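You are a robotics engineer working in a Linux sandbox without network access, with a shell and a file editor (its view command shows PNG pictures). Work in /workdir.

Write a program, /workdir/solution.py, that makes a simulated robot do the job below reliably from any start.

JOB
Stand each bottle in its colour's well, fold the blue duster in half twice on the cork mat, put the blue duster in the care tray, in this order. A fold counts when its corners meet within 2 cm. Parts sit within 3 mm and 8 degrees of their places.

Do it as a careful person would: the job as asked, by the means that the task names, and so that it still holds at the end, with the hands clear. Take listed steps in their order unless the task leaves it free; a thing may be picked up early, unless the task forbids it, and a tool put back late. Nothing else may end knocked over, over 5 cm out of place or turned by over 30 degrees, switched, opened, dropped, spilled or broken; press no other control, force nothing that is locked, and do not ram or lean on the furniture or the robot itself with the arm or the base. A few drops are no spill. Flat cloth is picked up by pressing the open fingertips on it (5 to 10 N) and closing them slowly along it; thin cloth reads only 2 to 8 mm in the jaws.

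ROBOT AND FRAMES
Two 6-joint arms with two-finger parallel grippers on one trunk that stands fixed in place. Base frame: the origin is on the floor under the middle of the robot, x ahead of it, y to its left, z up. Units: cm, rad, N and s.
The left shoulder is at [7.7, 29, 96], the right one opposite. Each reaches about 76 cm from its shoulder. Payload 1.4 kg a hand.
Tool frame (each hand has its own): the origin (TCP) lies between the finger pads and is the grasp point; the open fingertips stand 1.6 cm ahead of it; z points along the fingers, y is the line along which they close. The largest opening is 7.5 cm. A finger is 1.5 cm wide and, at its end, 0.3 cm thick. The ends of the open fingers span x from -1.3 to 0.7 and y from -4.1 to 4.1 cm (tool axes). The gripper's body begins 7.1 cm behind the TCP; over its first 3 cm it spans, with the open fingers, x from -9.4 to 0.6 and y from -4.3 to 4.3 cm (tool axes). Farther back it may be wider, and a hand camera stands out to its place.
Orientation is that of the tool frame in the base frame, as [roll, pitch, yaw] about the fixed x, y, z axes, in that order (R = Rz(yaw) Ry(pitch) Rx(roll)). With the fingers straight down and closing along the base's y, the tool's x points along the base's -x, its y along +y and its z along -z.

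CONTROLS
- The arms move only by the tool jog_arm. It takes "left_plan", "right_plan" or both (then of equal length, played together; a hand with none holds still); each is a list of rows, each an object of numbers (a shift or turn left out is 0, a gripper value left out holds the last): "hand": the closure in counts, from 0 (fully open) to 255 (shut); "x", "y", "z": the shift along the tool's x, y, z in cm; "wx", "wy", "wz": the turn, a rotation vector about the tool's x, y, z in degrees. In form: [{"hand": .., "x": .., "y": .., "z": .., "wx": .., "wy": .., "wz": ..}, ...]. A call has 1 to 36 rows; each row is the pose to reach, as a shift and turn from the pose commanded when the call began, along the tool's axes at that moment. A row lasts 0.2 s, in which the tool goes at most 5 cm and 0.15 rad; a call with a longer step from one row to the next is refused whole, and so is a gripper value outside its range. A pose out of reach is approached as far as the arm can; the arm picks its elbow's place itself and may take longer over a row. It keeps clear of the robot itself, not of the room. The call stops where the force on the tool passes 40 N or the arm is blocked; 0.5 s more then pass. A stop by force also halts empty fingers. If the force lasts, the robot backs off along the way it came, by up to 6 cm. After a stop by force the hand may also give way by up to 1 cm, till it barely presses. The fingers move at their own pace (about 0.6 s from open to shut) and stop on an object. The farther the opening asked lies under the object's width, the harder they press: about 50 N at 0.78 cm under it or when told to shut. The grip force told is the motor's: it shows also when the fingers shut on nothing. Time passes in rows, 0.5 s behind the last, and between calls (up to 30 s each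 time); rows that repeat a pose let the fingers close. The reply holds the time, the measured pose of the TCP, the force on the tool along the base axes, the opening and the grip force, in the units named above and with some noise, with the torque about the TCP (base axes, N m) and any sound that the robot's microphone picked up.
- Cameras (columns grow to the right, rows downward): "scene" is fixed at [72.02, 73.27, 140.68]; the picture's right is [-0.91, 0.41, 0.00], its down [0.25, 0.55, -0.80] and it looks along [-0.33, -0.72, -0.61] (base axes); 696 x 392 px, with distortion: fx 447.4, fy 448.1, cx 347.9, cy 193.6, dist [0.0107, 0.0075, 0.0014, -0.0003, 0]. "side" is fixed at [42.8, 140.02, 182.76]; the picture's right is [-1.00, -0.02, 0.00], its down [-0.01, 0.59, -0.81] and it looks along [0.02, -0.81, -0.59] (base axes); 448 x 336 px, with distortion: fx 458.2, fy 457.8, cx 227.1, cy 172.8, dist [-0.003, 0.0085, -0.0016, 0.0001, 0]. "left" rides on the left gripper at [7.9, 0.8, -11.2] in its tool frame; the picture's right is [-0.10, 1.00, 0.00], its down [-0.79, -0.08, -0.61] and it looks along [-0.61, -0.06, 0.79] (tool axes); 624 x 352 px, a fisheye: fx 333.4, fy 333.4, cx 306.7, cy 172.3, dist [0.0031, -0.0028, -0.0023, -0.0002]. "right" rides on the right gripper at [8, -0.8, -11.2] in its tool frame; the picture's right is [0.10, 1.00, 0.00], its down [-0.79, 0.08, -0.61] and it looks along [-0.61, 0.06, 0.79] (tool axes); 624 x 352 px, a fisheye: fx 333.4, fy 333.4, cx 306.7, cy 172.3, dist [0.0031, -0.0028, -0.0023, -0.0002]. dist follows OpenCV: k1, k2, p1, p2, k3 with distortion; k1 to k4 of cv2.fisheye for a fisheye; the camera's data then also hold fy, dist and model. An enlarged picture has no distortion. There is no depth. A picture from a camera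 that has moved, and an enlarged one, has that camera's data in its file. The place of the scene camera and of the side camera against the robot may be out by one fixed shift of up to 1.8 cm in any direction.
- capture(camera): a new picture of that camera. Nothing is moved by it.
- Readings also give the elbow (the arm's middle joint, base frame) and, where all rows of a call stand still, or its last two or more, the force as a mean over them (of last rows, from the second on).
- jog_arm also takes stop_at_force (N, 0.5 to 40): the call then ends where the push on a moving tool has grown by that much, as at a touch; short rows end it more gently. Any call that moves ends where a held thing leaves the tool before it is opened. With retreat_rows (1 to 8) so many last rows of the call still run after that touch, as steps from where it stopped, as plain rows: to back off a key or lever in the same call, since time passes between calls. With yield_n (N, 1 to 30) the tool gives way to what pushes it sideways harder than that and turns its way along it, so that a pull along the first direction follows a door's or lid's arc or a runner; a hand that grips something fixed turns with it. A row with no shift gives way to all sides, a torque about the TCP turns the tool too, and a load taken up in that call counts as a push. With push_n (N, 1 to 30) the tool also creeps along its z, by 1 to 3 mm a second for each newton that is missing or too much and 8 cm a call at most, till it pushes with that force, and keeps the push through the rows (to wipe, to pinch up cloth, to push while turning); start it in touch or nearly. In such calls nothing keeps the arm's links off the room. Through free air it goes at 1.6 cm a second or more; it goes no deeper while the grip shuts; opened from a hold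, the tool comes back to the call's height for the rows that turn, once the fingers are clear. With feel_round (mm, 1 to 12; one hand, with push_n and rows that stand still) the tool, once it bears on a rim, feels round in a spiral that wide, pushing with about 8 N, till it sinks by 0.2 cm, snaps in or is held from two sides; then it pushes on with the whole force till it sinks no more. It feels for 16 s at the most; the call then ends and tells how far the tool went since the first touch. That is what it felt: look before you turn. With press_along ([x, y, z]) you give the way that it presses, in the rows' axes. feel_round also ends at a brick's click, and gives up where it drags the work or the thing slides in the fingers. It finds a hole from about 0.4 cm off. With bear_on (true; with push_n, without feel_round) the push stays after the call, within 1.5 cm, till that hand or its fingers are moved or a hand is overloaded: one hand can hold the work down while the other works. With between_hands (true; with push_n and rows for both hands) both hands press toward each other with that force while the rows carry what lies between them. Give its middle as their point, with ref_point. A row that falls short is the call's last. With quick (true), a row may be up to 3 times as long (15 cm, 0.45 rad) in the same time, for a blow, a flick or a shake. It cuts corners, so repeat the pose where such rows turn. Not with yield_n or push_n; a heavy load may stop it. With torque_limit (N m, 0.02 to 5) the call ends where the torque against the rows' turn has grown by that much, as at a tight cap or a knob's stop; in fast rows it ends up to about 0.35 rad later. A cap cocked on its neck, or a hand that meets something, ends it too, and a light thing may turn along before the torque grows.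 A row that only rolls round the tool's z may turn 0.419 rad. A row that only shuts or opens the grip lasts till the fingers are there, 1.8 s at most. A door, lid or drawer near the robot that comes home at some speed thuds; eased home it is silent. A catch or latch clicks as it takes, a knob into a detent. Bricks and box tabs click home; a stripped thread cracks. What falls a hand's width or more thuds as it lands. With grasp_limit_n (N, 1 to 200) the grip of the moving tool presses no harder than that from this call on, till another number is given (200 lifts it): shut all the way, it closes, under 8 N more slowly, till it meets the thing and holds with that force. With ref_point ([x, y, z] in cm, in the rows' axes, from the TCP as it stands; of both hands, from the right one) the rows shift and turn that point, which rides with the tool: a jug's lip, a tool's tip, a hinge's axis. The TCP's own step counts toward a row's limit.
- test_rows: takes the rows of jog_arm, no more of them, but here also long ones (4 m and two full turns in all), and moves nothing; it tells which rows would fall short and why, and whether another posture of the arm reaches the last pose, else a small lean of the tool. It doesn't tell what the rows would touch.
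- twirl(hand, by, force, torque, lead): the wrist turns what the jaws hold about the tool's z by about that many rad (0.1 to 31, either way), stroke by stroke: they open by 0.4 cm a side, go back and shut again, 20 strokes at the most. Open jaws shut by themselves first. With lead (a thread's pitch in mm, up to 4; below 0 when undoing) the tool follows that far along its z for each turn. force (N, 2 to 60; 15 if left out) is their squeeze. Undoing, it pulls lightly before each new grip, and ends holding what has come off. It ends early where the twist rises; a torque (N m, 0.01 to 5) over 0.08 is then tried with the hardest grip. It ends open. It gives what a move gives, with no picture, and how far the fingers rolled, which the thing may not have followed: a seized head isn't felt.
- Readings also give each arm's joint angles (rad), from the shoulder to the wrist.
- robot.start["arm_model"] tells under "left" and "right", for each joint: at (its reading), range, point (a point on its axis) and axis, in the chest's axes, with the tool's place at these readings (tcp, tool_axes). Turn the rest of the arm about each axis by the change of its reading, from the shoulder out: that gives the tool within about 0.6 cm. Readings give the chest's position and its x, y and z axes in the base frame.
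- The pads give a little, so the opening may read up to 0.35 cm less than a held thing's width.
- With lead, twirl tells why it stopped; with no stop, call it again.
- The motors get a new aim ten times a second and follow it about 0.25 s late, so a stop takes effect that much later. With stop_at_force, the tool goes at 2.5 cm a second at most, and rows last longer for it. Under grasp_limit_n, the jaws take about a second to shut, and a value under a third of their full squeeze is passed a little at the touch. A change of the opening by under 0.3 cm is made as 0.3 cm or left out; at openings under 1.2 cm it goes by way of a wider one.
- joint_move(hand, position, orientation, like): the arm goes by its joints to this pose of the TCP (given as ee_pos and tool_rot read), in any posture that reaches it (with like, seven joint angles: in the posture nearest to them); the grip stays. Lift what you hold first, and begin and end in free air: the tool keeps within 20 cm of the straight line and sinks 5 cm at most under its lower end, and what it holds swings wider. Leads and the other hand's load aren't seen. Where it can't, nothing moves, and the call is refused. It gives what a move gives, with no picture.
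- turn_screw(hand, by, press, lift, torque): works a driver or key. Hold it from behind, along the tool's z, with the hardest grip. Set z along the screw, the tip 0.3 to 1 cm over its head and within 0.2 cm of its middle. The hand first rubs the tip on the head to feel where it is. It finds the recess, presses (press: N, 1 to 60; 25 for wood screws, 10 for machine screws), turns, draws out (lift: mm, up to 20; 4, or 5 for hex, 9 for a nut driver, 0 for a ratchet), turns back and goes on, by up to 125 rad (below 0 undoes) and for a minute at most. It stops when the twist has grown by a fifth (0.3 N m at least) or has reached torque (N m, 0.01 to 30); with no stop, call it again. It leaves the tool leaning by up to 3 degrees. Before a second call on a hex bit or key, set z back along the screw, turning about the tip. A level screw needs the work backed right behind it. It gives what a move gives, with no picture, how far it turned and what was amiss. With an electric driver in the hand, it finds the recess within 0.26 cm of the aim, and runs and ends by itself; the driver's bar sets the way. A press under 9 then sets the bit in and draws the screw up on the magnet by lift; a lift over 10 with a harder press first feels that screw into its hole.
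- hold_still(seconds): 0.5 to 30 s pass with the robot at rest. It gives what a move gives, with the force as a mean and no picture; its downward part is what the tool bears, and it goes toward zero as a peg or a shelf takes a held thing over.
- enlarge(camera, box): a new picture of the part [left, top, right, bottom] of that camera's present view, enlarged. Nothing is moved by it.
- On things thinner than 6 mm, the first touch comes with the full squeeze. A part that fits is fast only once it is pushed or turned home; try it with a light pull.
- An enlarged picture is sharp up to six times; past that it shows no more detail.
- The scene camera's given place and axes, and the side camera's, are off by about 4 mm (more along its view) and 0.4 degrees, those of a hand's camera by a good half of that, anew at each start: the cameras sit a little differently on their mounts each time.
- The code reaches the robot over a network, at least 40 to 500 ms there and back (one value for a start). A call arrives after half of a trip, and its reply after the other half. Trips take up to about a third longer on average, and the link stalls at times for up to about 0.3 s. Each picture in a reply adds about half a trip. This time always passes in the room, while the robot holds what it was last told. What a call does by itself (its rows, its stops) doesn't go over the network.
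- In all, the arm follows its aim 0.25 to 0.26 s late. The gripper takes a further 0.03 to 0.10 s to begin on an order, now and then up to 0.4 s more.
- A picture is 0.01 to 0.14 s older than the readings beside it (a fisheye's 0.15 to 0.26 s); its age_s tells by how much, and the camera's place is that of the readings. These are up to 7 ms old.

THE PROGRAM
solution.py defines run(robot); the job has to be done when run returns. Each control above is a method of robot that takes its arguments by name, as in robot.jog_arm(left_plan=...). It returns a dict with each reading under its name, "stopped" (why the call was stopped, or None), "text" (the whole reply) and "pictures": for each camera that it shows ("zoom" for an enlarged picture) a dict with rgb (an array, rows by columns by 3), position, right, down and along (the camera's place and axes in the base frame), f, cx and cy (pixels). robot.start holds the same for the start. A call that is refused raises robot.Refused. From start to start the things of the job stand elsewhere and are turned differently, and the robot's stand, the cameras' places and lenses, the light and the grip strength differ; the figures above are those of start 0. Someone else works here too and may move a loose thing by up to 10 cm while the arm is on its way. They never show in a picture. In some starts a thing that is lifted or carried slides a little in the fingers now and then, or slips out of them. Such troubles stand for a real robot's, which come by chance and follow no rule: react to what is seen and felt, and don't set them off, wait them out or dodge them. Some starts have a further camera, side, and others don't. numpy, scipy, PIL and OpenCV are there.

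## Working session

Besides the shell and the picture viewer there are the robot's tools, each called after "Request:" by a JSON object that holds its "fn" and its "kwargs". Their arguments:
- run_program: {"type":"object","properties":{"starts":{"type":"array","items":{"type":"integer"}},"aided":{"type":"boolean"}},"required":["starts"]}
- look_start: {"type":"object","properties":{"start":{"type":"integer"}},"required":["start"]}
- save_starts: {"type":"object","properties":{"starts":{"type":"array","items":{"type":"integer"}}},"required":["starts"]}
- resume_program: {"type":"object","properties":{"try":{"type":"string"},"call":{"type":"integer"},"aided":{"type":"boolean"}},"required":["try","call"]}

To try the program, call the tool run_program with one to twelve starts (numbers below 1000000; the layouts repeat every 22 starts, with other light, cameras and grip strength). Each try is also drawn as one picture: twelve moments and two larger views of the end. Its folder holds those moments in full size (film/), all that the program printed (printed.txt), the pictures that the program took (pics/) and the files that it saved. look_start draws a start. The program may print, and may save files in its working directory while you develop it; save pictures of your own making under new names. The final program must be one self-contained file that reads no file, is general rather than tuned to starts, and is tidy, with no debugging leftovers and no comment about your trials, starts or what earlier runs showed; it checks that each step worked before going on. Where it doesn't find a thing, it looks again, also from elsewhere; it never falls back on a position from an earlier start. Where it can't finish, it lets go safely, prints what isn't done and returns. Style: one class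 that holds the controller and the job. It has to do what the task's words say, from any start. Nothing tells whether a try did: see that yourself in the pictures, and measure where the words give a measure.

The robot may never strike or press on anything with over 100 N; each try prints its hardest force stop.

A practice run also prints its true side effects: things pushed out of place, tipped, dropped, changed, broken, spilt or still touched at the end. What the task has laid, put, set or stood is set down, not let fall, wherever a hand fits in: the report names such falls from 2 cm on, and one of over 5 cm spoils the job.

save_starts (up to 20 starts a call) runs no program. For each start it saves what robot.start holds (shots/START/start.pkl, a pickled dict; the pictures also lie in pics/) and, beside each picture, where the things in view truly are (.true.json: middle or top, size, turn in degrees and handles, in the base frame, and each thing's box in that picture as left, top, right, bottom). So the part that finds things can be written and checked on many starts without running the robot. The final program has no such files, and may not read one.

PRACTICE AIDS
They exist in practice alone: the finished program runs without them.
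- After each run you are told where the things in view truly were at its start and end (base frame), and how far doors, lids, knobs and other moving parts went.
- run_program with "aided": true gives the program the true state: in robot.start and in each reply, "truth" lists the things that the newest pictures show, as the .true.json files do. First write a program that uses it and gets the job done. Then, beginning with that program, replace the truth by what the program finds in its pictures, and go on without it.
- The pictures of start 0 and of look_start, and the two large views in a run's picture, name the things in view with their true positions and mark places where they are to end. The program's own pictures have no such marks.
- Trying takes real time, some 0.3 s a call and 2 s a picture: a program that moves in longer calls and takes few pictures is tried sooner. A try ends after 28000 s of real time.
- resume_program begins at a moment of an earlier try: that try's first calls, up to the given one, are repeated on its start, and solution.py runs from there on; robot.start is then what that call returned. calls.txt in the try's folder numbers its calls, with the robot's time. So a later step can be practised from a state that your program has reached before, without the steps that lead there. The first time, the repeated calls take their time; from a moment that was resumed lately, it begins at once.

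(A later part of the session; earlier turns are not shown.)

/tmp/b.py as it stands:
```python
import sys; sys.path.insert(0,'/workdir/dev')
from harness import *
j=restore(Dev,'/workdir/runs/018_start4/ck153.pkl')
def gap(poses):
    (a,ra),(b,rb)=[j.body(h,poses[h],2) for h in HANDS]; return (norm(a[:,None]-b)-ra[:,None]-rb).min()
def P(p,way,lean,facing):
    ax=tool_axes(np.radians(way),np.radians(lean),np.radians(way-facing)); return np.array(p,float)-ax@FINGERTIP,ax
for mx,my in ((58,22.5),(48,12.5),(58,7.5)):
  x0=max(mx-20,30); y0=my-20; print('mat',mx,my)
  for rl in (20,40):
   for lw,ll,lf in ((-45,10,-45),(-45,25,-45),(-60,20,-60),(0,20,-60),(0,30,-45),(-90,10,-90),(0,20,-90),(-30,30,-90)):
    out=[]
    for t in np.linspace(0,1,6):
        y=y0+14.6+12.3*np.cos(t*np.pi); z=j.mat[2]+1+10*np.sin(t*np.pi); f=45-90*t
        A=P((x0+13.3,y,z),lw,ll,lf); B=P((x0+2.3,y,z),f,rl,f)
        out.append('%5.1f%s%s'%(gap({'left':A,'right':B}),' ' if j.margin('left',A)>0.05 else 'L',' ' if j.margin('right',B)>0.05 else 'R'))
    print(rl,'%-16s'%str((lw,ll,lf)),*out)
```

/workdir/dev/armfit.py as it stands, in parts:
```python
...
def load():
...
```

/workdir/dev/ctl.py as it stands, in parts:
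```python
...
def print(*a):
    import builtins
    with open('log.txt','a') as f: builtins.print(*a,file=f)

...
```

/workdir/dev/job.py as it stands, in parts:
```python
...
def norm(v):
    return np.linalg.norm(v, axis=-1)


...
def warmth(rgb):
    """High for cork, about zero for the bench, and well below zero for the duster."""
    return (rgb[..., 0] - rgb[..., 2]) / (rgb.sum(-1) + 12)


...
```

View /tmp/s.png

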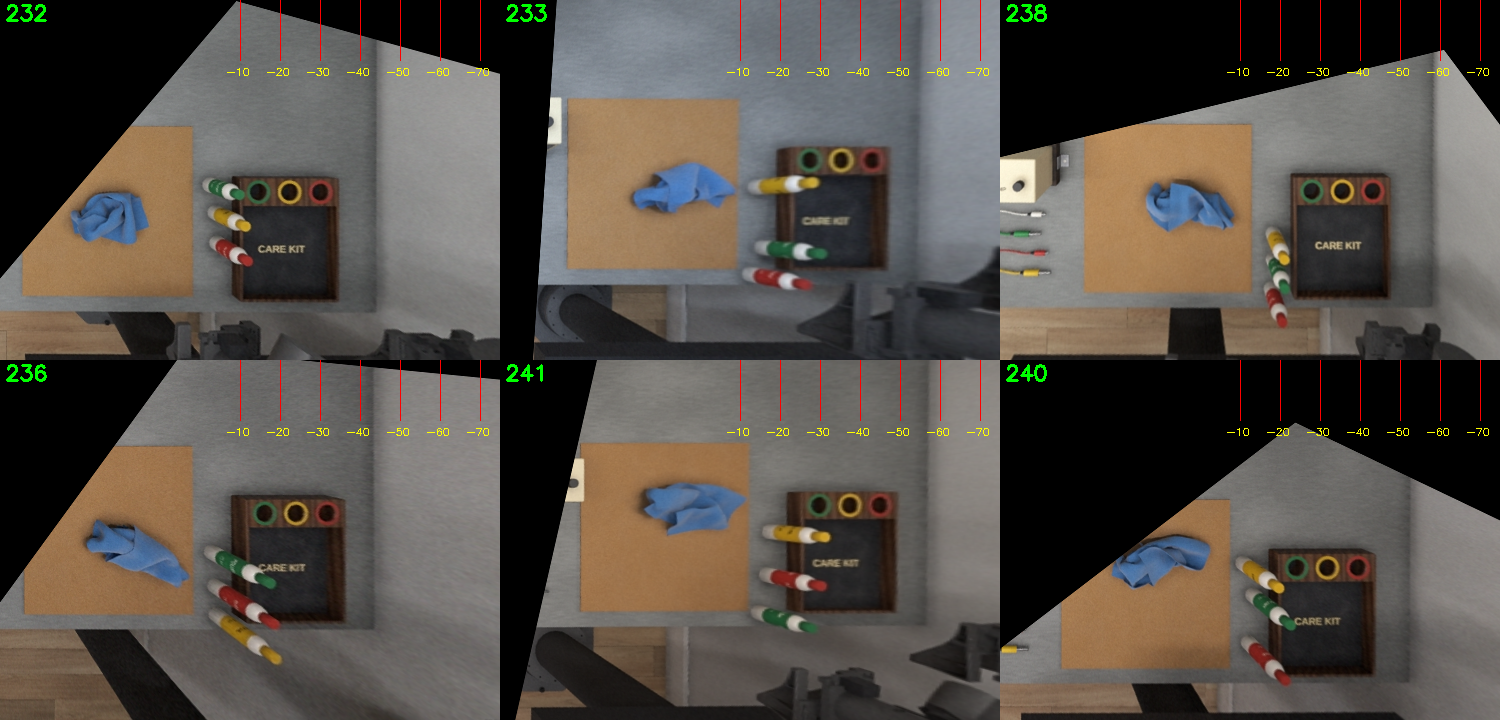

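```bash
cd /workdir; cat dev/ex2.py | head -60; cat dev/b.py; sed -n '/^def arm_corners/,/^def [a-z_]*(/p;/^def gaps_between/,/^$/p' src/10_geom.py
```

```text
from t import *
import re
from callpics import fit
# first occurrence of each stage per run
ims=[]; want=sys.argv[3].split(',')
for r in sys.argv[1].split(','):
    d=glob.glob(f'/workdir/runs/{r}*')[0]; L=open(d+'/log.txt').read().split('\n')
    fs=[f for f in sorted(glob.glob(d+'/pics/*.png'),key=lambda f:int(os.path.basename(f).split('_')[0])) if not os.path.basename(f).startswith('000')]
    pics=[i for i,l in enumerate(L) if re.match(r'  #\d+ (enlarge|capture)',l)]; fs=fs[-len(pics):]
    for wn in want:
        c=[i for i,l in enumerate(L) if l.startswith('STAGE') and l.split()[1]==wn]
        if c:
            i=c[-1] if wn=='nipped2' else c[0]
            ims.append((d.split('start')[-1]+' '+wn,fs[pics.index(max(p for p in pics if p<i))]))
cols=int(sys.argv[2]); w=1400//cols; asp=float(os.environ.get("A",.62))
sheet([label(fit(np.clip(pic(f)['rgb']*1.5,0,255).astype(np.uint8),w,int(w*asp)),t) for t,f in ims],cols=cols,w=w)
import sys; sys.path.insert(0,'/workdir/dev')
from harness import *
BASE=dict(bite0=2.6,bite=2.2,lean0=.6,wipe0=1.5,nudge=.3,out1=5.,lean1=.7,lay1=[(21,16),(19,13),(11,11),(6,7),(2.5,4),(0,2.5)],
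  width2=6.,walk=(6.5,1.1),lift1=2.5,lift2=1.,end2=(9,21),lean2=.9,even=[(10,3),(6,4),(0,2.4)],mat=[],tray=[],
  bite3=2.4,high3=6.,path3=[(0,14,7),(0,6,6.5),(-1.5,0,5),(-4,-4,3.6),(-6.2,-6.2,2.6)],lean3=.5,wipe3=1.2,until=760)
ORDER=[232,233,234,235,236,237,238,239,240,241,246,250]
def variant(st):
    v=dict(BASE); i=ORDER.index(st)
    v.update([dict(mat=['drag',(0,2.4),'tuck'],tray=[(0,2.4)]),dict(mat=[(0,2.4),'drag',(0,3.2)],tray=[(0,3.2)]),dict(mat=['drag',(1.5,2.6),(0,2.6)],tray=[(1.5,2.6),(0,2.6)])][i%3])
    return v
def run(robot):
    j=Dev(Spy(robot)); st=start_no(); j.rounds=40; j.v=variant(st); j.note('VARIANT',{k:x for k,x in j.v.items() if x!=BASE.get(k)})
    def f():
        j.get_bearings()
        j.stand_bottles()
        j.note('BOTTLES done',j.state['t'])
        j.fold_and_stow_duster()
    guarded(j,f)
def gaps_between(first, second):
    """For each ball of one body, its least gap to the balls of another."""
    return (norm(first[0][:, None] - second[0]) - second[1]).min(1) - first[1]

def arm_corners(arm, position, axes):
    """Centres and radii of the balls by which an arm meets the other one."""
    angles, wrist = link_angles(arm, position, axes)[0], position - axes @ arm.hand
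    forearm = turn(UP * angles[0]) @ turn([0, angles[1] + angles[2], 0])
    pitched = forearm @ turn([0, angles[3], 0])
    frames = ((position, axes), (wrist, pitched @ turn([-angles[4], 0, 0])), (wrist, pitched),
              (wrist - arm.links[2] * pitched[:, 2], forearm))
    return (np.concatenate([origin + balls[:, :3] @ turned.T
                            for (origin, turned), balls in zip(frames, ARM_CORNERS)]),
            np.concatenate(ARM_CORNERS)[:, 3])


def true_pose(arm, error, position, axes):
```

```bash
cd /workdir; cat dev/harness.py; cat dev/mock.py
```

```text
import sys,pickle,time,traceback,os; sys.path.insert(0,'/workdir/dev')
from job import *
np.set_printoptions(precision=2,suppress=True,linewidth=200)
def fmt(v):
    if isinstance(v,(float,np.floating)): return f'{v:.2f}'
    if isinstance(v,dict): return '{'+', '.join(f'{k}: {fmt(x)}' for k,x in v.items())+'}'
    if isinstance(v,(tuple,list)): return '('+', '.join(fmt(x) for x in v)+')'
    return str(v)
class Spy:
    def __init__(s,robot,n=0):
        s.r=robot; s.start=robot.start; s.Refused=robot.Refused; s.n=n; s.truth={}; s.f=open('log.txt','w'); s.t=0; s.see(robot.start); s.calls=[('start',{},{k:v for k,v in robot.start.items() if k!='pictures'})]
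    def see(s,rep):
        for t in rep.get('truth') or []: s.truth[t['name']]=dict(s.truth.get(t['name'],{}),**t,n=s.n)
    def __getattr__(s,name):
        def call(**k):
            s.n+=1
            rep=getattr(s.r,name)(**k); s.see(rep); s.t=rep.get('t',s.t)
            s.calls.append((name,k,{a:b for a,b in rep.items() if a!='pictures'}))
            if name in('capture','enlarge'): s.f.write(f"  #{s.n} {name} {k['camera']}\n")
            else:
                hs=[h for h in HANDS if h+'_plan' in k or k.get('hand')==h] or HANDS
                o={a:b for a,b in k.items() if not a.endswith('_plan') and a!='press_along'}
                s.f.write(f"  #{s.n} t{rep.get('t')} {name} n={len(k.get(hs[0]+'_plan',[]))} {o or ''} "+' | '.join(f"{h[0]} {rep[h+'_ee_pos']} F{rep[h+'_contact_force']} w{rep[h+'_gripper_width']}" for h in hs)+(f" STOP {rep['stopped']}" if rep.get('stopped') else '')+''.join(' SHORT '+l[:5]+l[l.find('(row'):][:110] for l in rep['text'].split('\n') if 'out of reach' in l)+''.join(' LEANT '+l[:150] for l in rep['text'].split('\n') if 'leant' in l)+''.join(' SND '+l for l in rep['text'].split('\n') if 'sound' in l.lower() or 'hear' in l.lower())+'\n')
            s.f.flush(); return rep
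        return call
class Dev(CareKitJob):
    def note(s,*v):
        s.robot.f.write(' '.join(fmt(x) for x in v)+'\n'); s.robot.f.flush()
    def T(s,name,key='centre'):
        return np.array(s.robot.truth[name][key],float)+s.off
    def get_bearings(s):
        super().get_bearings()
        s.off=s.mat-np.array(s.robot.truth['cork mat']['top']) if 'cork mat' in s.robot.truth else np.zeros(3)
    def corners(s,say=True):
        t=s.robot.truth['blue duster']; k=np.array(t['own_corners'])+s.off
        if say: s.note('TRUE corners',(k-s.mat).round(1).tolist(),'open',t.get('lies_open'),'top',t.get('top_z'),'sides',norm(k-np.roll(k,-1,0)).round(1),'n',t['n'])
        return k
    def look_at_duster(s,*a,**k):
        m=super().look_at_duster(*a,**k)
        if m is not None and 'blue duster' in s.robot.truth:
            s.note('MAP',s.robot.n,'area',m.area,'hidden',m.hidden); s.dump_map(m,s.corners())
        elif m is not None: s.note('MAP',s.robot.n,'area',m.area,'hidden',m.hidden); s.dump_map(m,None)
        return m
    def dump_map(s,m,k):
        tops=[np.nan_to_num(sample(v.rgb,project(v,at_height(plane_grid(m.grid[170,170],34,.1),s.mat[2]+.1)))).clip(0,255).astype(np.uint8) for v in m.views]
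        s.last_map=f'map{s.robot.n:03d}.pkl'
        pickle.dump(dict(mask=np.packbits(m.mask),unseen=np.packbits(m.mask),shape=m.mask.shape,mat=np.r_[m.grid[170,170],s.mat[2]],corners=k,cams=[(v.name,v.position) for v in m.views],tops=[cv2.imencode('.jpg',t,[1,95])[1] for t in tops],truth=s.robot.truth.get('blue duster')),open(f'map{s.robot.n:03d}.pkl','wb'))
    def planned(s,m,spots):
        d=pickle.load(open(s.last_map,'rb')); d['spots']={**d.get('spots',{}),**{h:dict(vars(p),place=p.anchor-p.inward*p.width/2) for h,p in spots.items()}}; pickle.dump(d,open(s.last_map,'wb'))
    def grips(s,tag,hands):
        if 'blue duster' not in s.robot.truth: return
        k=s.corners(False)
        s.note(tag,*[f"{h} w{s.opening(h)} corner{norm(k-s.tip(h)).argmin()} d{norm(k-s.tip(h)).min():.1f}" for h in hands])
    def pinch(s,spots,*a,**k):
        ok=super().pinch(spots,*a,**k); s.note('PINCH',ok,*[f'{h} w{s.opening(h)}' for h in spots]); return ok
    def snap(s,name='scene',hands=HANDS,drop=36):
        p=np.array([s.tip(h) for h in hands]); s.look_closer(name,np.r_[p+[0,5,5],p+[0,-5,5],p+[0,5,-drop],p+[0,-5,-drop]])
    def hang(s,*a):
        r=super().hang(*a); s.grips('HUNG span %.1f'%r,a[0]); return r
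    def stage(s,name,cam='scene',at=None,size=MAT_SIDE):
        at=s.tray.bed if name in('in3','done3') else at
        s.look_closer(cam,at_height(rectangle(s.mat if at is None else at,0,size),s.mat[2]))
        s.note('STAGE',name,s.robot.n,*[(s.tip(h)-s.mat).round(1) for h in HANDS])
        if 'blue duster' in s.robot.truth: s.spread4(name)
    def peek(s,h,p):
        s.views[h].tool=s.reading(h); s.look_closer(h,at_height(rectangle(p-2,0,11),s.mat[2])); s.note('STAGE peek',s.robot.n)
    def short(s,box,shares,short,tag):
        if 'blue duster' not in s.robot.truth: return
        k=s.corners(False); c=box.at(*shares); j=norm(k[:,:2]-c).argmin(); o=k[(j+2)%4]; sg=np.array(shares)*2-1
        d=(c-k[j,:2])@np.array([box.ahead,box.left]).T*sg
        s.note('CURL','NF'[shares[0]]+'RL'[shares[1]],f'c{j}',tag,'seen',short,'true',d.round(1),'z',k[j,2]-s.mat[2],'diag',norm((k[j]-o)[:2]))
    def spread4(s,tag):
        k=s.corners(False); iu=np.triu_indices(4,1); d=norm(k[:,None,:2]-k[None,:,:2]); d3=norm(k[:,None]-k[None])
        s.note('EXP',tag,(k-s.mat).round(1).tolist(),'d',np.sort(d[iu]).round(1),'3D',np.sort(d3[iu]).round(1)[[1,5]])
    def save(s,tag=''):
        d={k:v for k,v in s.__dict__.items() if k!='robot' and not callable(v)}
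        d=pickle.loads(pickle.dumps(d))
        for v in list(d['views'].values()): v.rgb=v.rgb.astype(np.float16)
        for l in d['edges_seen'].values():
            for v,e in l:
                if not any(v is w for w in d['views'].values()): v.rgb=None
        d['state']={k:v for k,v in d['state'].items() if k!='pictures'}
        pickle.dump((d,s.robot.n,s.robot.truth),open(f'ck{s.robot.n}{tag}.pkl','wb')); s.note('CHECKPOINT',s.robot.n,tag)
def restore(cls,fn,robot=None):
    d,n,truth=pickle.load(open(fn,'rb')); j=cls.__new__(cls); j.__dict__.update(d)
    for v in j.views.values(): v.rgb=v.rgb.astype(np.float32)
    if not hasattr(j,'nudges'): j.nudges=dict.fromkeys(HANDS,0.)
    if not hasattr(j,'mounts'): j.mounts={h:(j.views[h].given[0]-j.views[h].tool[0])@j.views[h].tool[1] for h in HANDS}
    if robot is not None: j.robot=Spy(robot,n); j.robot.truth={**truth,**j.robot.truth}; j.state=robot.start if 'left_ee_pos' in robot.start else j.state
    else: j.robot=SimpleNamespace(truth=truth,f=sys.stdout,n=n)
    return j
def guarded(job,f):
    t=time.time()
    try: f(); job.note('END ok',job.robot.t,time.time()-t)
    except Exception: job.note(traceback.format_exc()); print(traceback.format_exc()[-70:])
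    pickle.dump(job.robot.calls,open('calls.pkl','wb'))

def resume(cls,robot,table):
    st=int(os.getcwd().split('start')[-1].split('_')[0]); return restore(cls,'/workdir/runs/'+table[st],robot)

def start_no(): return int(os.getcwd().split('start')[-1].split('_')[0])

def pop():
    q=open('/workdir/queue.txt').read().strip().split('\n'); open('/workdir/queue.txt','w').write('\n'.join(q[1:])+'\n'); return eval(q[0])

def close(j,h,tag,size=5):
    p=j.tip(h); ax=j.pose(h)[1]; j.views[h].tool=j.reading(h)
    pic=j.robot.enlarge(camera=h,box=[200,90,420,214]) if h=='left' else j.robot.enlarge(camera=h,box=[196,90,416,214])
    k=j.corners(False); d=k-p; near=np.argsort(norm(d)); near=[i for i in near if norm(d[i])<7]
    u=unit(ax[:2,1]); j.note('STAGE',tag,'w',j.opening(h),'tip',(p-j.mat).round(1),*[f'c{i} y{d[i,:2]@u:.1f} x{d[i,:2]@across(u):.1f} z{k[i,2]-j.mat[2]:.1f}' for i in sorted(near)])
"""Dry run of the duster steps on an ideal robot, with synthetic maps."""
from harness import *
import glob
class Fake:
    def __init__(s,st): s.st=dict(st); s.f=open('/tmp/mock.log','w'); s.n=0; s.truth={}; s.t=0; s.calls=[]
    def jog_arm(s,**k):
        s.n+=1; rows=0
        for h in HANDS:
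            if h+'_plan' in k:
                P=k[h+'_plan']; rows=len(P); r=P[-1]; R=Rotation.from_euler('xyz',s.st[h+'_tool_rot']).as_matrix()
                d=np.array([r['x'],r['y'],r['z']])
                if 'stop_at_force' in k: d=d*0.11
                s.st[h+'_ee_pos']=(np.array(s.st[h+'_ee_pos'])+R@d).tolist()
                s.st[h+'_tool_rot']=Rotation.from_matrix(R@turn(np.radians([r['wx'],r['wy'],r['wz']]))).as_euler('xyz').tolist()
                if 'hand' in r: s.st[h+'_gripper_width']=max(.3,7.5*(1-r['hand']/255))
        s.t+=.2*rows+.7; s.st=dict(s.st,stopped=None,text=''); return s.st
    def hold_still(s,seconds): s.t+=seconds; return s.st
class M(Dev):
    def look(s,n): return s.views[n]
    def look_closer(s,n,p): return s.views[n]
    def shift_seen(s,*a): return np.zeros(2)
    def rim_seen(s,*a): return 4.
    def save(s): pass
    def peek(s,*a): pass
    def short(s,*a): pass
    def planned(s,*a): pass
    def find_tray(s,*a): return True
    def stage(s,n,*a,**k): n.startswith(('surv','tray','pinched1','pinched3','iron','laid0','ridge','walk')) or print('  ',n,round(s.robot.t),*[(s.tip(h)-s.mat).round(1) for h in HANDS],*[np.degrees(s.stance(h)).round() for h in HANDS])
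    def move(s,paths,*a,**k):
        w=min(s.margin(h,p) for h in paths for p in paths[h]); n=len(next(iter(paths.values())))
        g=min(s.gaps({h:paths[h][i] for h in paths}).min() for i in range(n))
        c=min(s.clearance(*[a[2:5].tolist()+a[7:].tolist() and np.r_[a[2:5],a[7:]] for a in s.body(h,p,s.opening(h))]) for h in paths for p in paths[h])
        if c<.5: print('     close %.1f'%c,[f.name for f in traceback.extract_stack()[-5:-1]])
        if w<0.04 or g<2: print('     tight: margin %.2f gap %.1f'%(w,g),[f.name for f in traceback.extract_stack()[-5:-1]])
        return super().move(paths,*a,**k)
    def note(s,*v):
        if v[0] in('stances','EXP stroke tip') and (len(v)==3 or v[2]>.3): print('      ',*[fmt(x) for x in v])
    def look_at_duster(s,hands,fixed):
        g=plane_grid(s.duster_place,34,.2); w=s.work_place(); P=s.script.pop(0)
        if len(P)==3: P=rectangle(s.duster_place,0,np.array(P[:2]))-w
        if len(P)==2: c,size=P; P=np.array(c)+(SQUARE+.5)*size
        mask=cv2.fillPoly(np.zeros(g.shape[:2],np.uint8),[((np.array(P)+w-g[0,0])/.2).round().astype(np.int32)],1)>0
        return make_map(g,mask,mask&False,[])
def dry(v,ck='018_start4',mat=None):
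    j=restore(M,sorted(glob.glob(f'/workdir/runs/{ck}/ck*'),key=lambda f:int(f.split('ck')[-1][:-4]))[0]); j.robot=Fake(j.state); j.v=v; j.rounds=14; j.nudges=dict.fromkeys(HANDS,0.)
    if mat is not None:
        d=np.array(mat)-j.mat[:2]; j.mat[:2]+=d; j.tray.bed+=d; j.tray.middle+=d; j.duster_place=j.mat[:2].copy()
        for b in j.bottles.values(): b[:2]+=d
    tb=j.tray.bed-j.work_place()
    j.holds_corner=False; j.strip_nudge=0; j.script=[((0,0),(29.4,29.4)),(14.4,25.4,0),(14.4,29.4,0),(14.7,14.7,0),(14.7,14.7,0),(14.7,14.7,0),(14.7,14.7,0),*[(tb-7.8,(14.7,14.7))]*4,(14.7,14.7,0)]
    t=time.time()
    try: j.fold_and_stow_duster()
    except IndexError: pass
    print('sim',round(j.robot.t),'cpu %.1f'%(time.time()-t))
if __name__=='__main__':
    from b import BASE
    for m in eval(sys.argv[1]): print('MAT',m); dry(dict(BASE,until=1e9,**eval(sys.argv[2])),'053_start11',m)
```

```bash
cd /workdir/dev; cat > /tmp/hv.py <<'E'
import pickle,glob,sys,numpy as np,cv2,re
tiles=[]
for s in (234,235,236,238,239,246,250,232):
    d=f'/workdir/runs/095_start{s}'
    fs=sorted(glob.glob(d+'/map*.pkl')); got=[]
    for f in fs:
        m=pickle.load(open(f,'rb')); k=m['corners']
        if k is None: continue
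        D=np.linalg.norm(k[:,None,:2]-k[None,:,:2],axis=-1).max()
        mask=np.unpackbits(m['mask'])[:m['shape'][0]*m['shape'][1]].reshape(m['shape'])
        A=mask.sum()*.04
        if D<7 and 170<A<290: got.append((m,k,D,len(m['tops'])==1))
    mat=[g for g in got if not g[3]]; tr=[g for g in got if g[3]]
    for m,k,D,_ in (mat[0],tr[0],tr[-1]):
        im=cv2.imdecode(m['tops'][-1],1); c=k[:,:2].mean(0)-[4,4]
        px=lambda p:((p-m['mat'][:2]+34)*10)
        x,y=px(c).astype(int); t=im[max(y-100,0):y+100,max(x-100,0):x+100]
        t=np.clip(t*1.6,0,255).astype(np.uint8); t=cv2.resize(t,(232,232))
        for i,p in enumerate(k):
            u=((px(p[:2])-[x-100,y-100])*1.16).astype(int); cv2.circle(t,tuple(map(int,u)),2,[(0,0,255),(0,255,0),(0,255,255),(255,0,255)][i],-1)
        t=np.ascontiguousarray(t[::-1]); cv2.putText(t,f'{s} {D:.1f}',(3,14),0,.5,(255,255,255),1); tiles.append(t)
cv2.imwrite('/tmp/s.png',np.vstack([np.hstack(tiles[i:i+6]) for i in range(0,24,6)]))
E
python3 /tmp/hv.py
```

```text
(no output)
```

View /tmp/s.png

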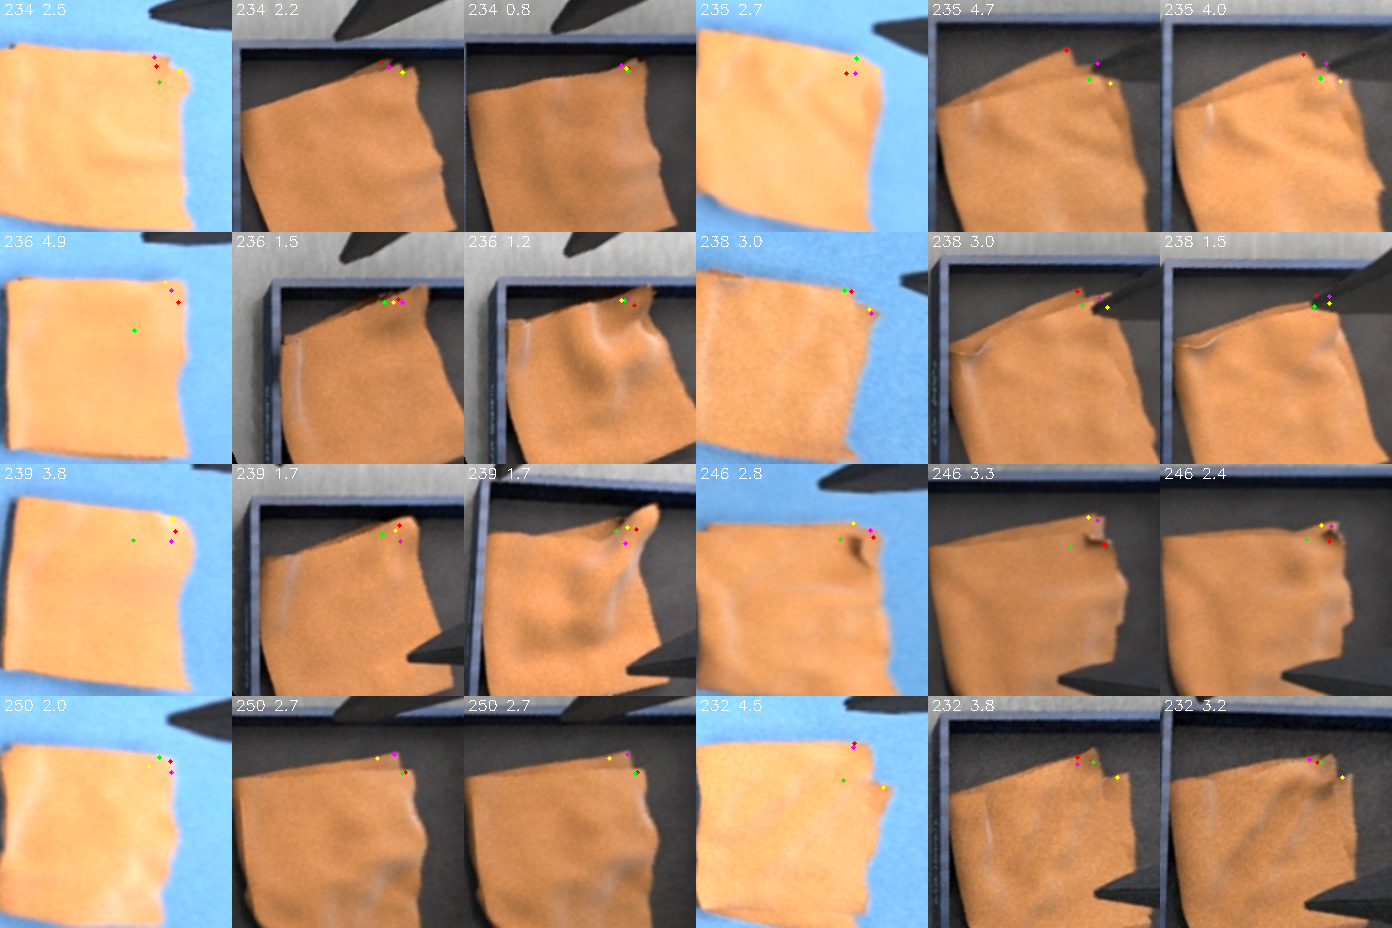

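```bash
cd /workdir; for s in 234 236 238 239 246 250; do echo "== $s"; grep -E "BOX 0 None 0|CURL|EXP (survey0|survey1|laid1|nipped2|hung2|laid2|survey2)" runs/095_start$s/log.txt | awk '/survey2/{print; exit} {print}' | tail -9 | sed -E 's/\.([0-9])0/.\1/g; s/ 3D.*//' | cut -c1-150; done; grep -A3 "OP (1.50" runs/095_start250/log.txt | grep stances; grep -h -A1 "^OP (" runs/095_start{232,234,235,238,239,246}/log.txt | grep "stances {right"
```

```text
== 234
EXP survey1 ((0.7, 9.9, 0.8), (0.4, 9.3, 0.5), (0.1, -20.1, 0.2), (0.6, -19.6, 1.0)) d [ 0.7  0.7 28.9 29.4 29.5 30. ]
EXP nipped2 ((-0.8, 6.4, 1.0), (-1.2, 6.2, 0.7), (-2.1, -18.5, 0.2), (-1.6, -16.9, 1.4)) d [ 0.4  1.7 23.1 23.3 24.7 24.9]
EXP survey1 ((-0.8, 6.4, 1.0), (-1.1, 6.2, 0.7), (-2.0, -18.5, 0.2), (-1.6, -16.8, 1.4)) d [ 0.4  1.7 23.  23.2 24.7 24.9]
EXP laid1 ((-1.0, 11.6, 0.4), (0.5, 9.9, 0.9), (-0.1, -19.5, 0.2), (0.6, -18.1, 0.9)) d [ 1.6  2.3 28.  29.4 29.7 31.1]
EXP survey1 ((-1.0, 11.5, 0.6), (0.5, 9.9, 0.9), (-0.1, -19.5, 0.3), (0.6, -18.1, 1.0)) d [ 1.6  2.2 28.  29.4 29.6 31. ]
EXP nipped2 ((-1.9, 8.6, 0.9), (-0.9, 8.4, 0.9), (-2.8, -18.2, 0.3), (-2.0, -16.4, 1.1)) d [ 1.   2.  24.8 25.  26.7 26.8]
EXP hung2 ((11.1, 4.0, 2.7), (12.4, 4.1, 1.6), (13.7, 4.7, 1.7), (14.5, 5.7, 3.7)) d [1.3 1.3 1.4 2.6 2.7 3.8]
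EXP laid2 ((3.3, 7.0, 0.1), (3.5, 5.7, 0.1), (5.3, 6.6, 0.4), (3.1, 7.8, 1.4)) d [0.8 1.3 2.  2.  2.1 2.5]
EXP survey2 ((3.3, 7.0, 0.1), (3.5, 5.7, 0.1), (5.3, 6.6, 0.3), (3.1, 7.8, 1.4)) d [0.8 1.3 2.  2.  2.1 2.5]
== 236
CURL FL c1 before seen 4.07 true [5.1 6.2] z 0.5 diag 33.25
BOX 0 None 0 [-22.57 -13.9 ] -11.22 [29.3  29.21] 1.0 [1.37 0.67 0.43 0.23] 303.4
EXP survey0 ((-16.4, 14.9, 0.1), (9.7, 7.9, 2.1), (5.8, -19.3, 1.0), (-22.9, -13.9, -0.2)) d [27.  27.5 29.2 29.5 39.2 40.8]
EXP laid1 ((-1.6, 9.6, 0.7), (-3.1, 8.2, 2.0), (-2.4, -20.3, 0.5), (-1.8, -20.1, 0.1)) d [ 0.6  2.1 28.3 28.5 29.7 29.9]
EXP survey1 ((-1.6, 9.6, 0.7), (-3.0, 8.1, 2.0), (-2.4, -20.2, 0.6), (-1.8, -20.1, 0.1)) d [ 0.6  2.1 28.2 28.3 29.7 29.8]
EXP nipped2 ((-4.2, 7.4, 0.8), (-5.5, 6.0, 2.0), (-3.5, -17.1, 0.6), (-3.2, -17.5, 0.1)) d [ 0.5  1.9 23.2 23.6 24.5 24.9]
EXP hung2 ((10.7, 3.5, 2.0), (8.4, 1.7, 3.9), (10.6, 6.0, 3.3), (10.6, 4.9, 2.0)) d [1.1 1.4 2.5 2.9 3.9 4.8]
EXP laid2 ((2.8, 6.6, 0.1), (-0.9, 4.2, 0.1), (1.7, 8.3, 1.3), (2.3, 7.6, 0.1)) d [0.9 1.1 2.  4.4 4.7 4.9]
EXP survey2 ((2.8, 6.6, 0.1), (-1.0, 4.2, 0.1), (1.7, 8.3, 1.6), (2.2, 7.6, 0.2)) d [0.9 1.2 2.  4.5 4.7 4.9]
== 238
EXP survey0 ((0.6, 12.7, 0.4), (7.7, 7.4, 1.7), (9.2, -15.3, 4.4), (-12.6, -5.7, 0.3)) d [ 8.9 22.6 22.7 23.8 24.2 29.3]
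BOX 0 None 0 [-15.35 -19.65] -0.61 [29.11 29.34] 1.01 [0.39 0.54 0.05 0.34] 342.4
EXP survey0 ((14.2, 9.1, 0.1), (13.6, -19.7, 0.1), (-15.4, -19.8, 0.1), (-15.4, 9.5, 0.5)) d [28.8 29.  29.3 29.6 41.2 41.4]
EXP laid1 ((3.2, 9.9, 0.2), (3.1, -19.1, 0.3), (2.8, -19.6, 0.2), (3.0, 9.7, 0.1)) d [ 0.3  0.6 28.8 29.  29.3 29.5]
EXP survey1 ((3.2, 9.9, 0.2), (3.0, -19.1, 0.3), (2.7, -19.6, 0.2), (3.0, 9.7, 0.1)) d [ 0.3  0.6 28.8 29.  29.3 29.5]
EXP nipped2 ((1.2, 8.3, 0.2), (0.5, -16.5, 0.3), (0.1, -18.3, 0.2), (0.8, 8.8, 0.2)) d [ 0.6  1.8 24.8 25.3 26.6 27.1]
EXP hung2 ((14.9, 4.5, 2.2), (16.6, 3.8, 3.3), (17.1, 3.2, 1.1), (16.2, 3.0, 1.1)) d [0.8 0.9 0.9 1.8 2.  2.6]
EXP laid2 ((7.2, 7.5, 0.2), (6.6, 7.6, 0.4), (8.8, 5.9, 1.1), (8.9, 5.7, 0.4)) d [0.2 0.6 2.3 2.5 2.8 3. ]
EXP survey2 ((7.2, 7.5, 0.2), (6.6, 7.6, 0.4), (8.8, 5.9, 1.1), (8.9, 5.6, 0.4)) d [0.3 0.6 2.3 2.5 2.8 3. ]
== 239
CURL NR c3 before seen 1.31 true [1.1 1.4] z 0.1 diag 38.93
BOX 0 None 0 [-10.23 -20.36] -2.39 [29.5  29.61] 1.0 [0.64 0.28 0.29 0.84] 324.3
EXP survey0 ((-9.0, 9.2, 0.1), (20.3, 7.7, 0.1), (19.3, -21.3, 0.2), (-9.2, -19.2, 0.1)) d [28.4 28.6 29.  29.3 39.9 41.6]
EXP laid1 ((8.9, 10.1, 0.1), (9.2, 9.6, 0.2), (9.6, -19.2, 1.3), (8.4, -18.5, 0.9)) d [ 0.6  1.4 28.1 28.6 28.8 29.3]
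EXP survey1 ((8.9, 10.0, 0.1), (9.1, 9.5, 0.2), (9.6, -19.3, 1.2), (8.5, -18.5, 0.8)) d [ 0.5  1.4 28.  28.5 28.8 29.3]
EXP nipped2 ((6.7, 8.0, 0.1), (6.9, 7.6, 0.2), (7.7, -16.9, 1.2), (6.8, -16.1, 0.9)) d [ 0.4  1.2 23.7 24.1 24.5 24.9]
EXP hung2 ((19.7, 4.9, 2.2), (18.8, 4.6, 3.1), (20.6, 6.8, 3.0), (21.3, 5.2, 3.2)) d [0.9 1.6 1.7 2.1 2.6 2.8]
EXP laid2 ((12.1, 7.0, 0.1), (8.6, 6.2, 0.1), (11.8, 8.1, 0.7), (11.7, 6.2, 1.3)) d [0.9 1.1 1.9 3.1 3.6 3.7]
EXP survey2 ((12.2, 7.0, 0.1), (8.6, 6.2, 0.1), (11.9, 8.1, 0.7), (11.8, 6.1, 1.3)) d [1.  1.1 2.  3.2 3.7 3.8]
== 246
EXP survey0 ((4.7, -15.9, 4.0), (9.9, 3.4, 4.0), (11.3, 2.5, 1.7), (-14.6, -4.2, 0.5)) d [ 1.7 19.5 20.  22.6 25.7 26.8]
BOX 0 None 0 [-19.77 -19.42] -1.26 [29.35 29.39] 1.0 [0.31 1.48 0.61 0.34] 596.9
EXP survey0 ((-19.5, -19.5, 0.7), (8.9, -18.5, 1.8), (10.3, 9.5, 0.1), (-19.1, 9.4, 1.0)) d [28.  28.4 28.9 29.4 39.5 41.6]
EXP laid1 ((-2.9, -20.2, 0.5), (-2.6, -18.6, 1.9), (-1.3, 9.7, 0.7), (-1.6, 9.1, 0.5)) d [ 0.7  1.6 27.7 28.3 29.3 29.9]
EXP survey1 ((-2.9, -20.3, 0.5), (-2.5, -18.6, 1.9), (-1.4, 9.6, 0.7), (-1.6, 9.1, 0.5)) d [ 0.5  1.7 27.7 28.2 29.4 29.9]
EXP nipped2 ((-5.2, -18.9, 0.6), (-4.8, -16.3, 1.8), (-2.9, 7.1, 0.7), (-3.1, 7.3, 0.4)) d [ 0.3  2.6 23.5 23.7 26.1 26.3]
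EXP hung2 ((12.6, 5.3, 1.8), (13.5, 5.5, 4.9), (9.2, 5.6, 2.2), (11.0, 5.4, 1.4)) d [0.9 1.6 1.8 2.5 3.4 4.3]
EXP laid2 ((3.5, 7.2, 0.9), (0.6, 7.0, 2.1), (1.8, 8.4, 0.3), (3.3, 7.7, 0.6)) d [0.5 1.7 1.8 2.1 2.8 2.9]
EXP survey2 ((3.5, 7.2, 0.9), (0.7, 7.0, 2.1), (1.8, 8.4, 0.3), (3.3, 7.8, 0.6)) d [0.6 1.6 1.8 2.1 2.7 2.8]
== 250
EXP survey0 ((4.7, -15.7, 4.1), (2.0, 0.1, 0.4), (-11.4, -4.5, 0.1), (-18.7, -7.1, 0.1)) d [ 7.7 14.2 16.  19.6 21.9 24.9]
BOX 0 None 0 [-19.99 -19.49] 2.51 [29.41 29.18] 1.0 [0.52 0.61 0.3  0.25] 306.3
EXP survey0 ((-19.8, -19.4, 0.7), (9.0, -18.4, 0.1), (8.0, 11.0, 0.1), (-21.3, 9.1, -0.1)) d [28.5 28.8 29.4 29.4 40.9 41.2]
EXP laid1 ((-1.8, -19.5, 0.1), (-2.1, -19.9, 0.1), (-1.5, 9.4, 1.3), (-2.0, 9.1, 0.9)) d [ 0.5  0.6 28.6 28.9 29.  29.3]
EXP survey1 ((-1.8, -19.5, 0.1), (-2.1, -19.9, 0.1), (-1.6, 9.4, 1.3), (-2.0, 9.1, 0.9)) d [ 0.5  0.5 28.6 28.9 29.  29.3]
EXP nipped2 ((-3.6, -17.6, 0.1), (-4.0, -17.4, 0.3), (-4.0, 7.4, 0.5), (-4.9, 8.0, 1.1)) d [ 0.4  1.1 24.8 25.  25.4 25.6]
EXP hung2 ((10.0, 5.6, 1.1), (10.5, 5.2, 1.9), (9.1, 5.0, 2.7), (9.4, 4.5, 1.8)) d [0.6 0.6 1.1 1.3 1.3 1.4]
EXP laid2 ((3.4, 7.2, 0.1), (2.5, 7.5, 0.5), (1.6, 6.8, 0.1), (3.5, 6.2, 0.1)) d [0.9 1.  1.1 1.6 1.8 2. ]
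EXP survey2 ((3.4, 7.2, 0.1), (2.5, 7.5, 0.5), (1.6, 6.8, 0.1), (3.5, 6.2, 0.1)) d [0.9 1.  1.1 1.6 1.8 2. ]
stances {left: [ 2.  1. 36.]} 0.00 36.03
stances {right: [22. 30. 54.]} 0.00 53.97
stances {right: [19. 32. 59.]} 0.00 58.57
stances {right: [17. 33. 63.]} 0.00 63.43
stances {right: [19. 32. 59.]} 0.00 59.04
stances {right: [17. 33. 63.]} 0.00 63.00
stances {right: [17. 33. 62.]} 0.00 62.35
stances {right: [18. 33. 62.]} 0.00 61.50
stances {right: [21. 31. 56.]} 0.00 55.71
```

```bash
cd /workdir; awk '/BOX tray/{c++} c==1' runs/095_start250/log.txt | head -14 | cut -c1-170; grep -h "^seen" runs/095_start*/log.txt | awk '{m=$NF; f=$(NF-2); if (m>0.02) print f, m}' | sort -k2 -n | uniq -c | awk '{printf "%s/%s ", $2,$3}'; cat > /tmp/v.py <<'E'
import cv2,glob,numpy as np
fs=sorted(glob.glob('/workdir/runs/095_start240/pics/*_left.png'))
a=cv2.imread(fs[-1]); b=cv2.imread(fs[-2])
cv2.imwrite('/tmp/s.png',np.hstack([a,b]))
E
python3 /tmp/v.py
```

```text
BOX tray [-0.67  0.01] 8.97 [15.77 15.76] 0.97 [0.94 1.17 0.45 1.72] 519.60
  #299 enlarge scene
STAGE tray 299 [-22.8   7.1  27.5] [-21.1 -42.5  20.2]
EXP tray ((-3.20, -35.20, 0.80), (-3.40, -35.30, 1.00), (-5.60, -34.00, 0.40), (-4.10, -33.60, 0.40)) d [0.2 1.6 1.8 1.8 2.6 2.7] 3D [1.6 2.7]
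OP (1.50, 2.60)
stances {right: [22. 30. 54.]} 0.00 53.97
  #300 t524.4 jog_arm n=12  r [47.96, -23.42, 83.71] F[-0.4, 0.6, -0.5] w6.97
  #301 capture right
seen right [0.  0.2] 1.50 1.62 0.00
PINCH False right w6.97
  #302 enlarge scene
STAGE gathered 302 [-22.8   7.2  27.5] [ -4.7 -35.6   7.4]
EXP gathered ((-3.20, -35.20, 0.80), (-3.40, -35.30, 1.00), (-5.60, -34.00, 0.40), (-4.10, -33.60, 0.40)) d [0.2 1.6 1.8 1.8 2.6 2.7] 3D [1.6 2.7]
  #303 t527.1 jog_arm n=1  r [47.98, -23.45, 83.71] F[-0.2, -0.6, 0.7] w3.98
0.11/0.03 0.13/0.03 0.29/0.03 0.39/0.03 0.44/0.03 0.50/0.03 0.01/0.04 0.12/0.04 1.20/0.04 0.47/0.05 0.49/0.05 0.50/0.05 0.51/0.05 0.52/0.05 0.53/0.05 0.55/0.05 0.57/0.05 0.50/0.06 0.51/0.06 0.52/0.06 0.53/0.06 0.54/0.06 0.55/0.06 0.57/0.06 0.60/0.06 0.62/0.06 
```

View /tmp/s.png

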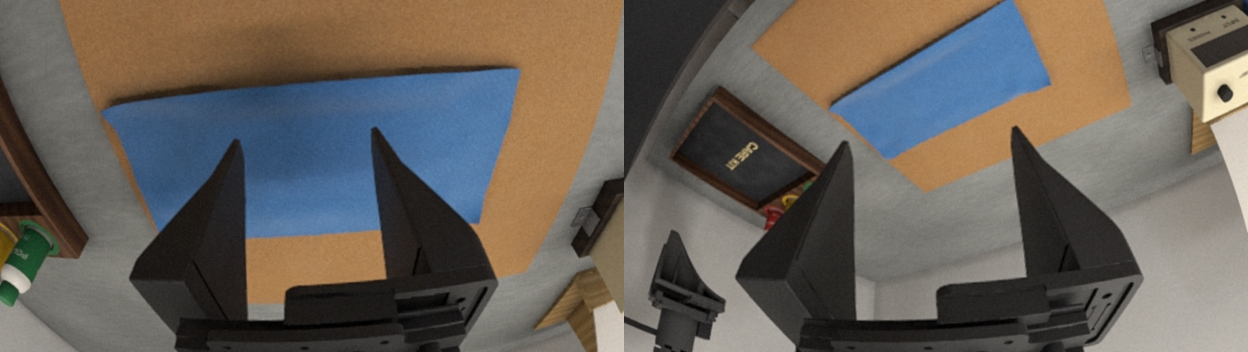

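```bash
cd /workdir/dev; cat > /tmp/w2.py <<'E'
import sys; sys.path.insert(0,'/workdir/dev')
from job import *
import glob,json,pickle
fs=sorted(glob.glob('/workdir/runs/095_start240/pics/*_left.png'))
a=cv2.imread(fs[-1])[...,::-1].astype('f4'); g=125/np.median(a[20:60,15:50].reshape(-1,3),0); a*=g
for n,(y,x) in dict(finger=(220,220),finger2=(200,400),fingerin=(230,180),mat=(30,300),shadow=(78,260),between=(280,320)).items():
    p=a[y-3:y+3,x-3:x+3]; print(n,p.mean((0,1)).round(),warmth(p).mean().round(3),warmth(p).max().round(3))
out=[]
for s in range(22):
    r=[]
    for cam in ('scene','side'):
        f=glob.glob(f'/workdir/shots/{s}/pics/*_{cam}.png')
        if not f: continue
        d=f[0][:-4]; j=json.load(open(d+'.json')); im=cv2.imread(d+'.png',0).astype('f4'); T=json.load(open(d+'.true.json'))
        T=T if isinstance(T,list) else T.get('things',T)
        m=[t for t in T if t['name']=='cork mat']
        if not m: continue
        m=m[0].get('top') or m[0]['centre']
        R=np.array([j['right'],j['down'],j['along']]); p=np.array(j['position'])
        xs=m[0]+np.arange(12,30,1.); ys=m[1]-np.arange(58,76,.25)
        G=np.stack(np.broadcast_arrays(xs[:,None],ys[None],74.),-1); c=(G-p)@R.T
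        u=(j['f']*c[...,0]/c[...,2]+j['cx']).astype('f4'); v=(j['f']*c[...,1]/c[...,2]+j['cy']).astype('f4')
        t=np.median(cv2.remap(im,u,v,1),0); r.append(58+.25*(np.diff(t).argmax()+.5))
    print(s,np.round(m[:2],1),r)
E
python3 /tmp/w2.py; grep -n "def warmth" -A5 ../src/10_geom.py
```

```text
finger [40. 37. 41.] -0.011 0.008
finger2 [38. 34. 36.] 0.018 0.08
fingerin [32. 28. 25.] 0.068 0.102
mat [142. 104.  71.] 0.215 0.228
shadow [82. 61. 43.] 0.196 0.21
between [196. 148. 102.] 0.204 0.215
0 [53.  22.5] [np.float64(67.625), np.float64(65.125)]
1 [53.  17.5] [np.float64(64.625), np.float64(65.625)]
2 [53.  22.5] [np.float64(66.375), np.float64(58.125)]
3 [48.  17.5] [np.float64(58.125), np.float64(66.625)]
4 [58.  22.5] [np.float64(66.875), np.float64(58.125)]
5 [53.   7.5] [np.float64(67.625), np.float64(65.625)]
6 [48.  12.5] [np.float64(68.125), np.float64(58.125)]
7 [48.  17.5] [np.float64(65.375), np.float64(65.875)]
8 [53.  12.5] [np.float64(67.625), np.float64(67.125)]
9 [53.  17.5] [np.float64(66.625), np.float64(58.125)]
10 [43.  17.5] [np.float64(65.375), np.float64(65.875)]
11 [53.  12.5] [np.float64(65.625), np.float64(64.625)]
12 [48.  22.5] [np.float64(67.125), np.float64(64.875)]
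13 [53.  12.5] [np.float64(66.125), np.float64(66.125)]
14 [53.  17.5] [np.float64(67.875), np.float64(68.375)]
15 [48.   7.5] [np.float64(65.875), np.float64(64.875)]
16 [58.  22.5] [np.float64(66.125), np.float64(66.625)]
17 [48.  12.5] [np.float64(67.125), np.float64(66.875)]
18 [48.   7.5] [np.float64(67.875), np.float64(58.125)]
19 [43.  22.5] [np.float64(67.875), np.float64(67.375)]
20 [43.  12.5] [np.float64(66.625), np.float64(66.875)]
21 [58.   7.5] [np.float64(67.375), np.float64(67.375)]
214:def warmth(rgb):
215-    """High for cork, about zero for the bench, and well below zero for the duster."""
216-    return (rgb[..., 0] - rgb[..., 2]) / (rgb.sum(-1) + 12)
217-
218-
219-def shows_colour(rgb, colour):
```

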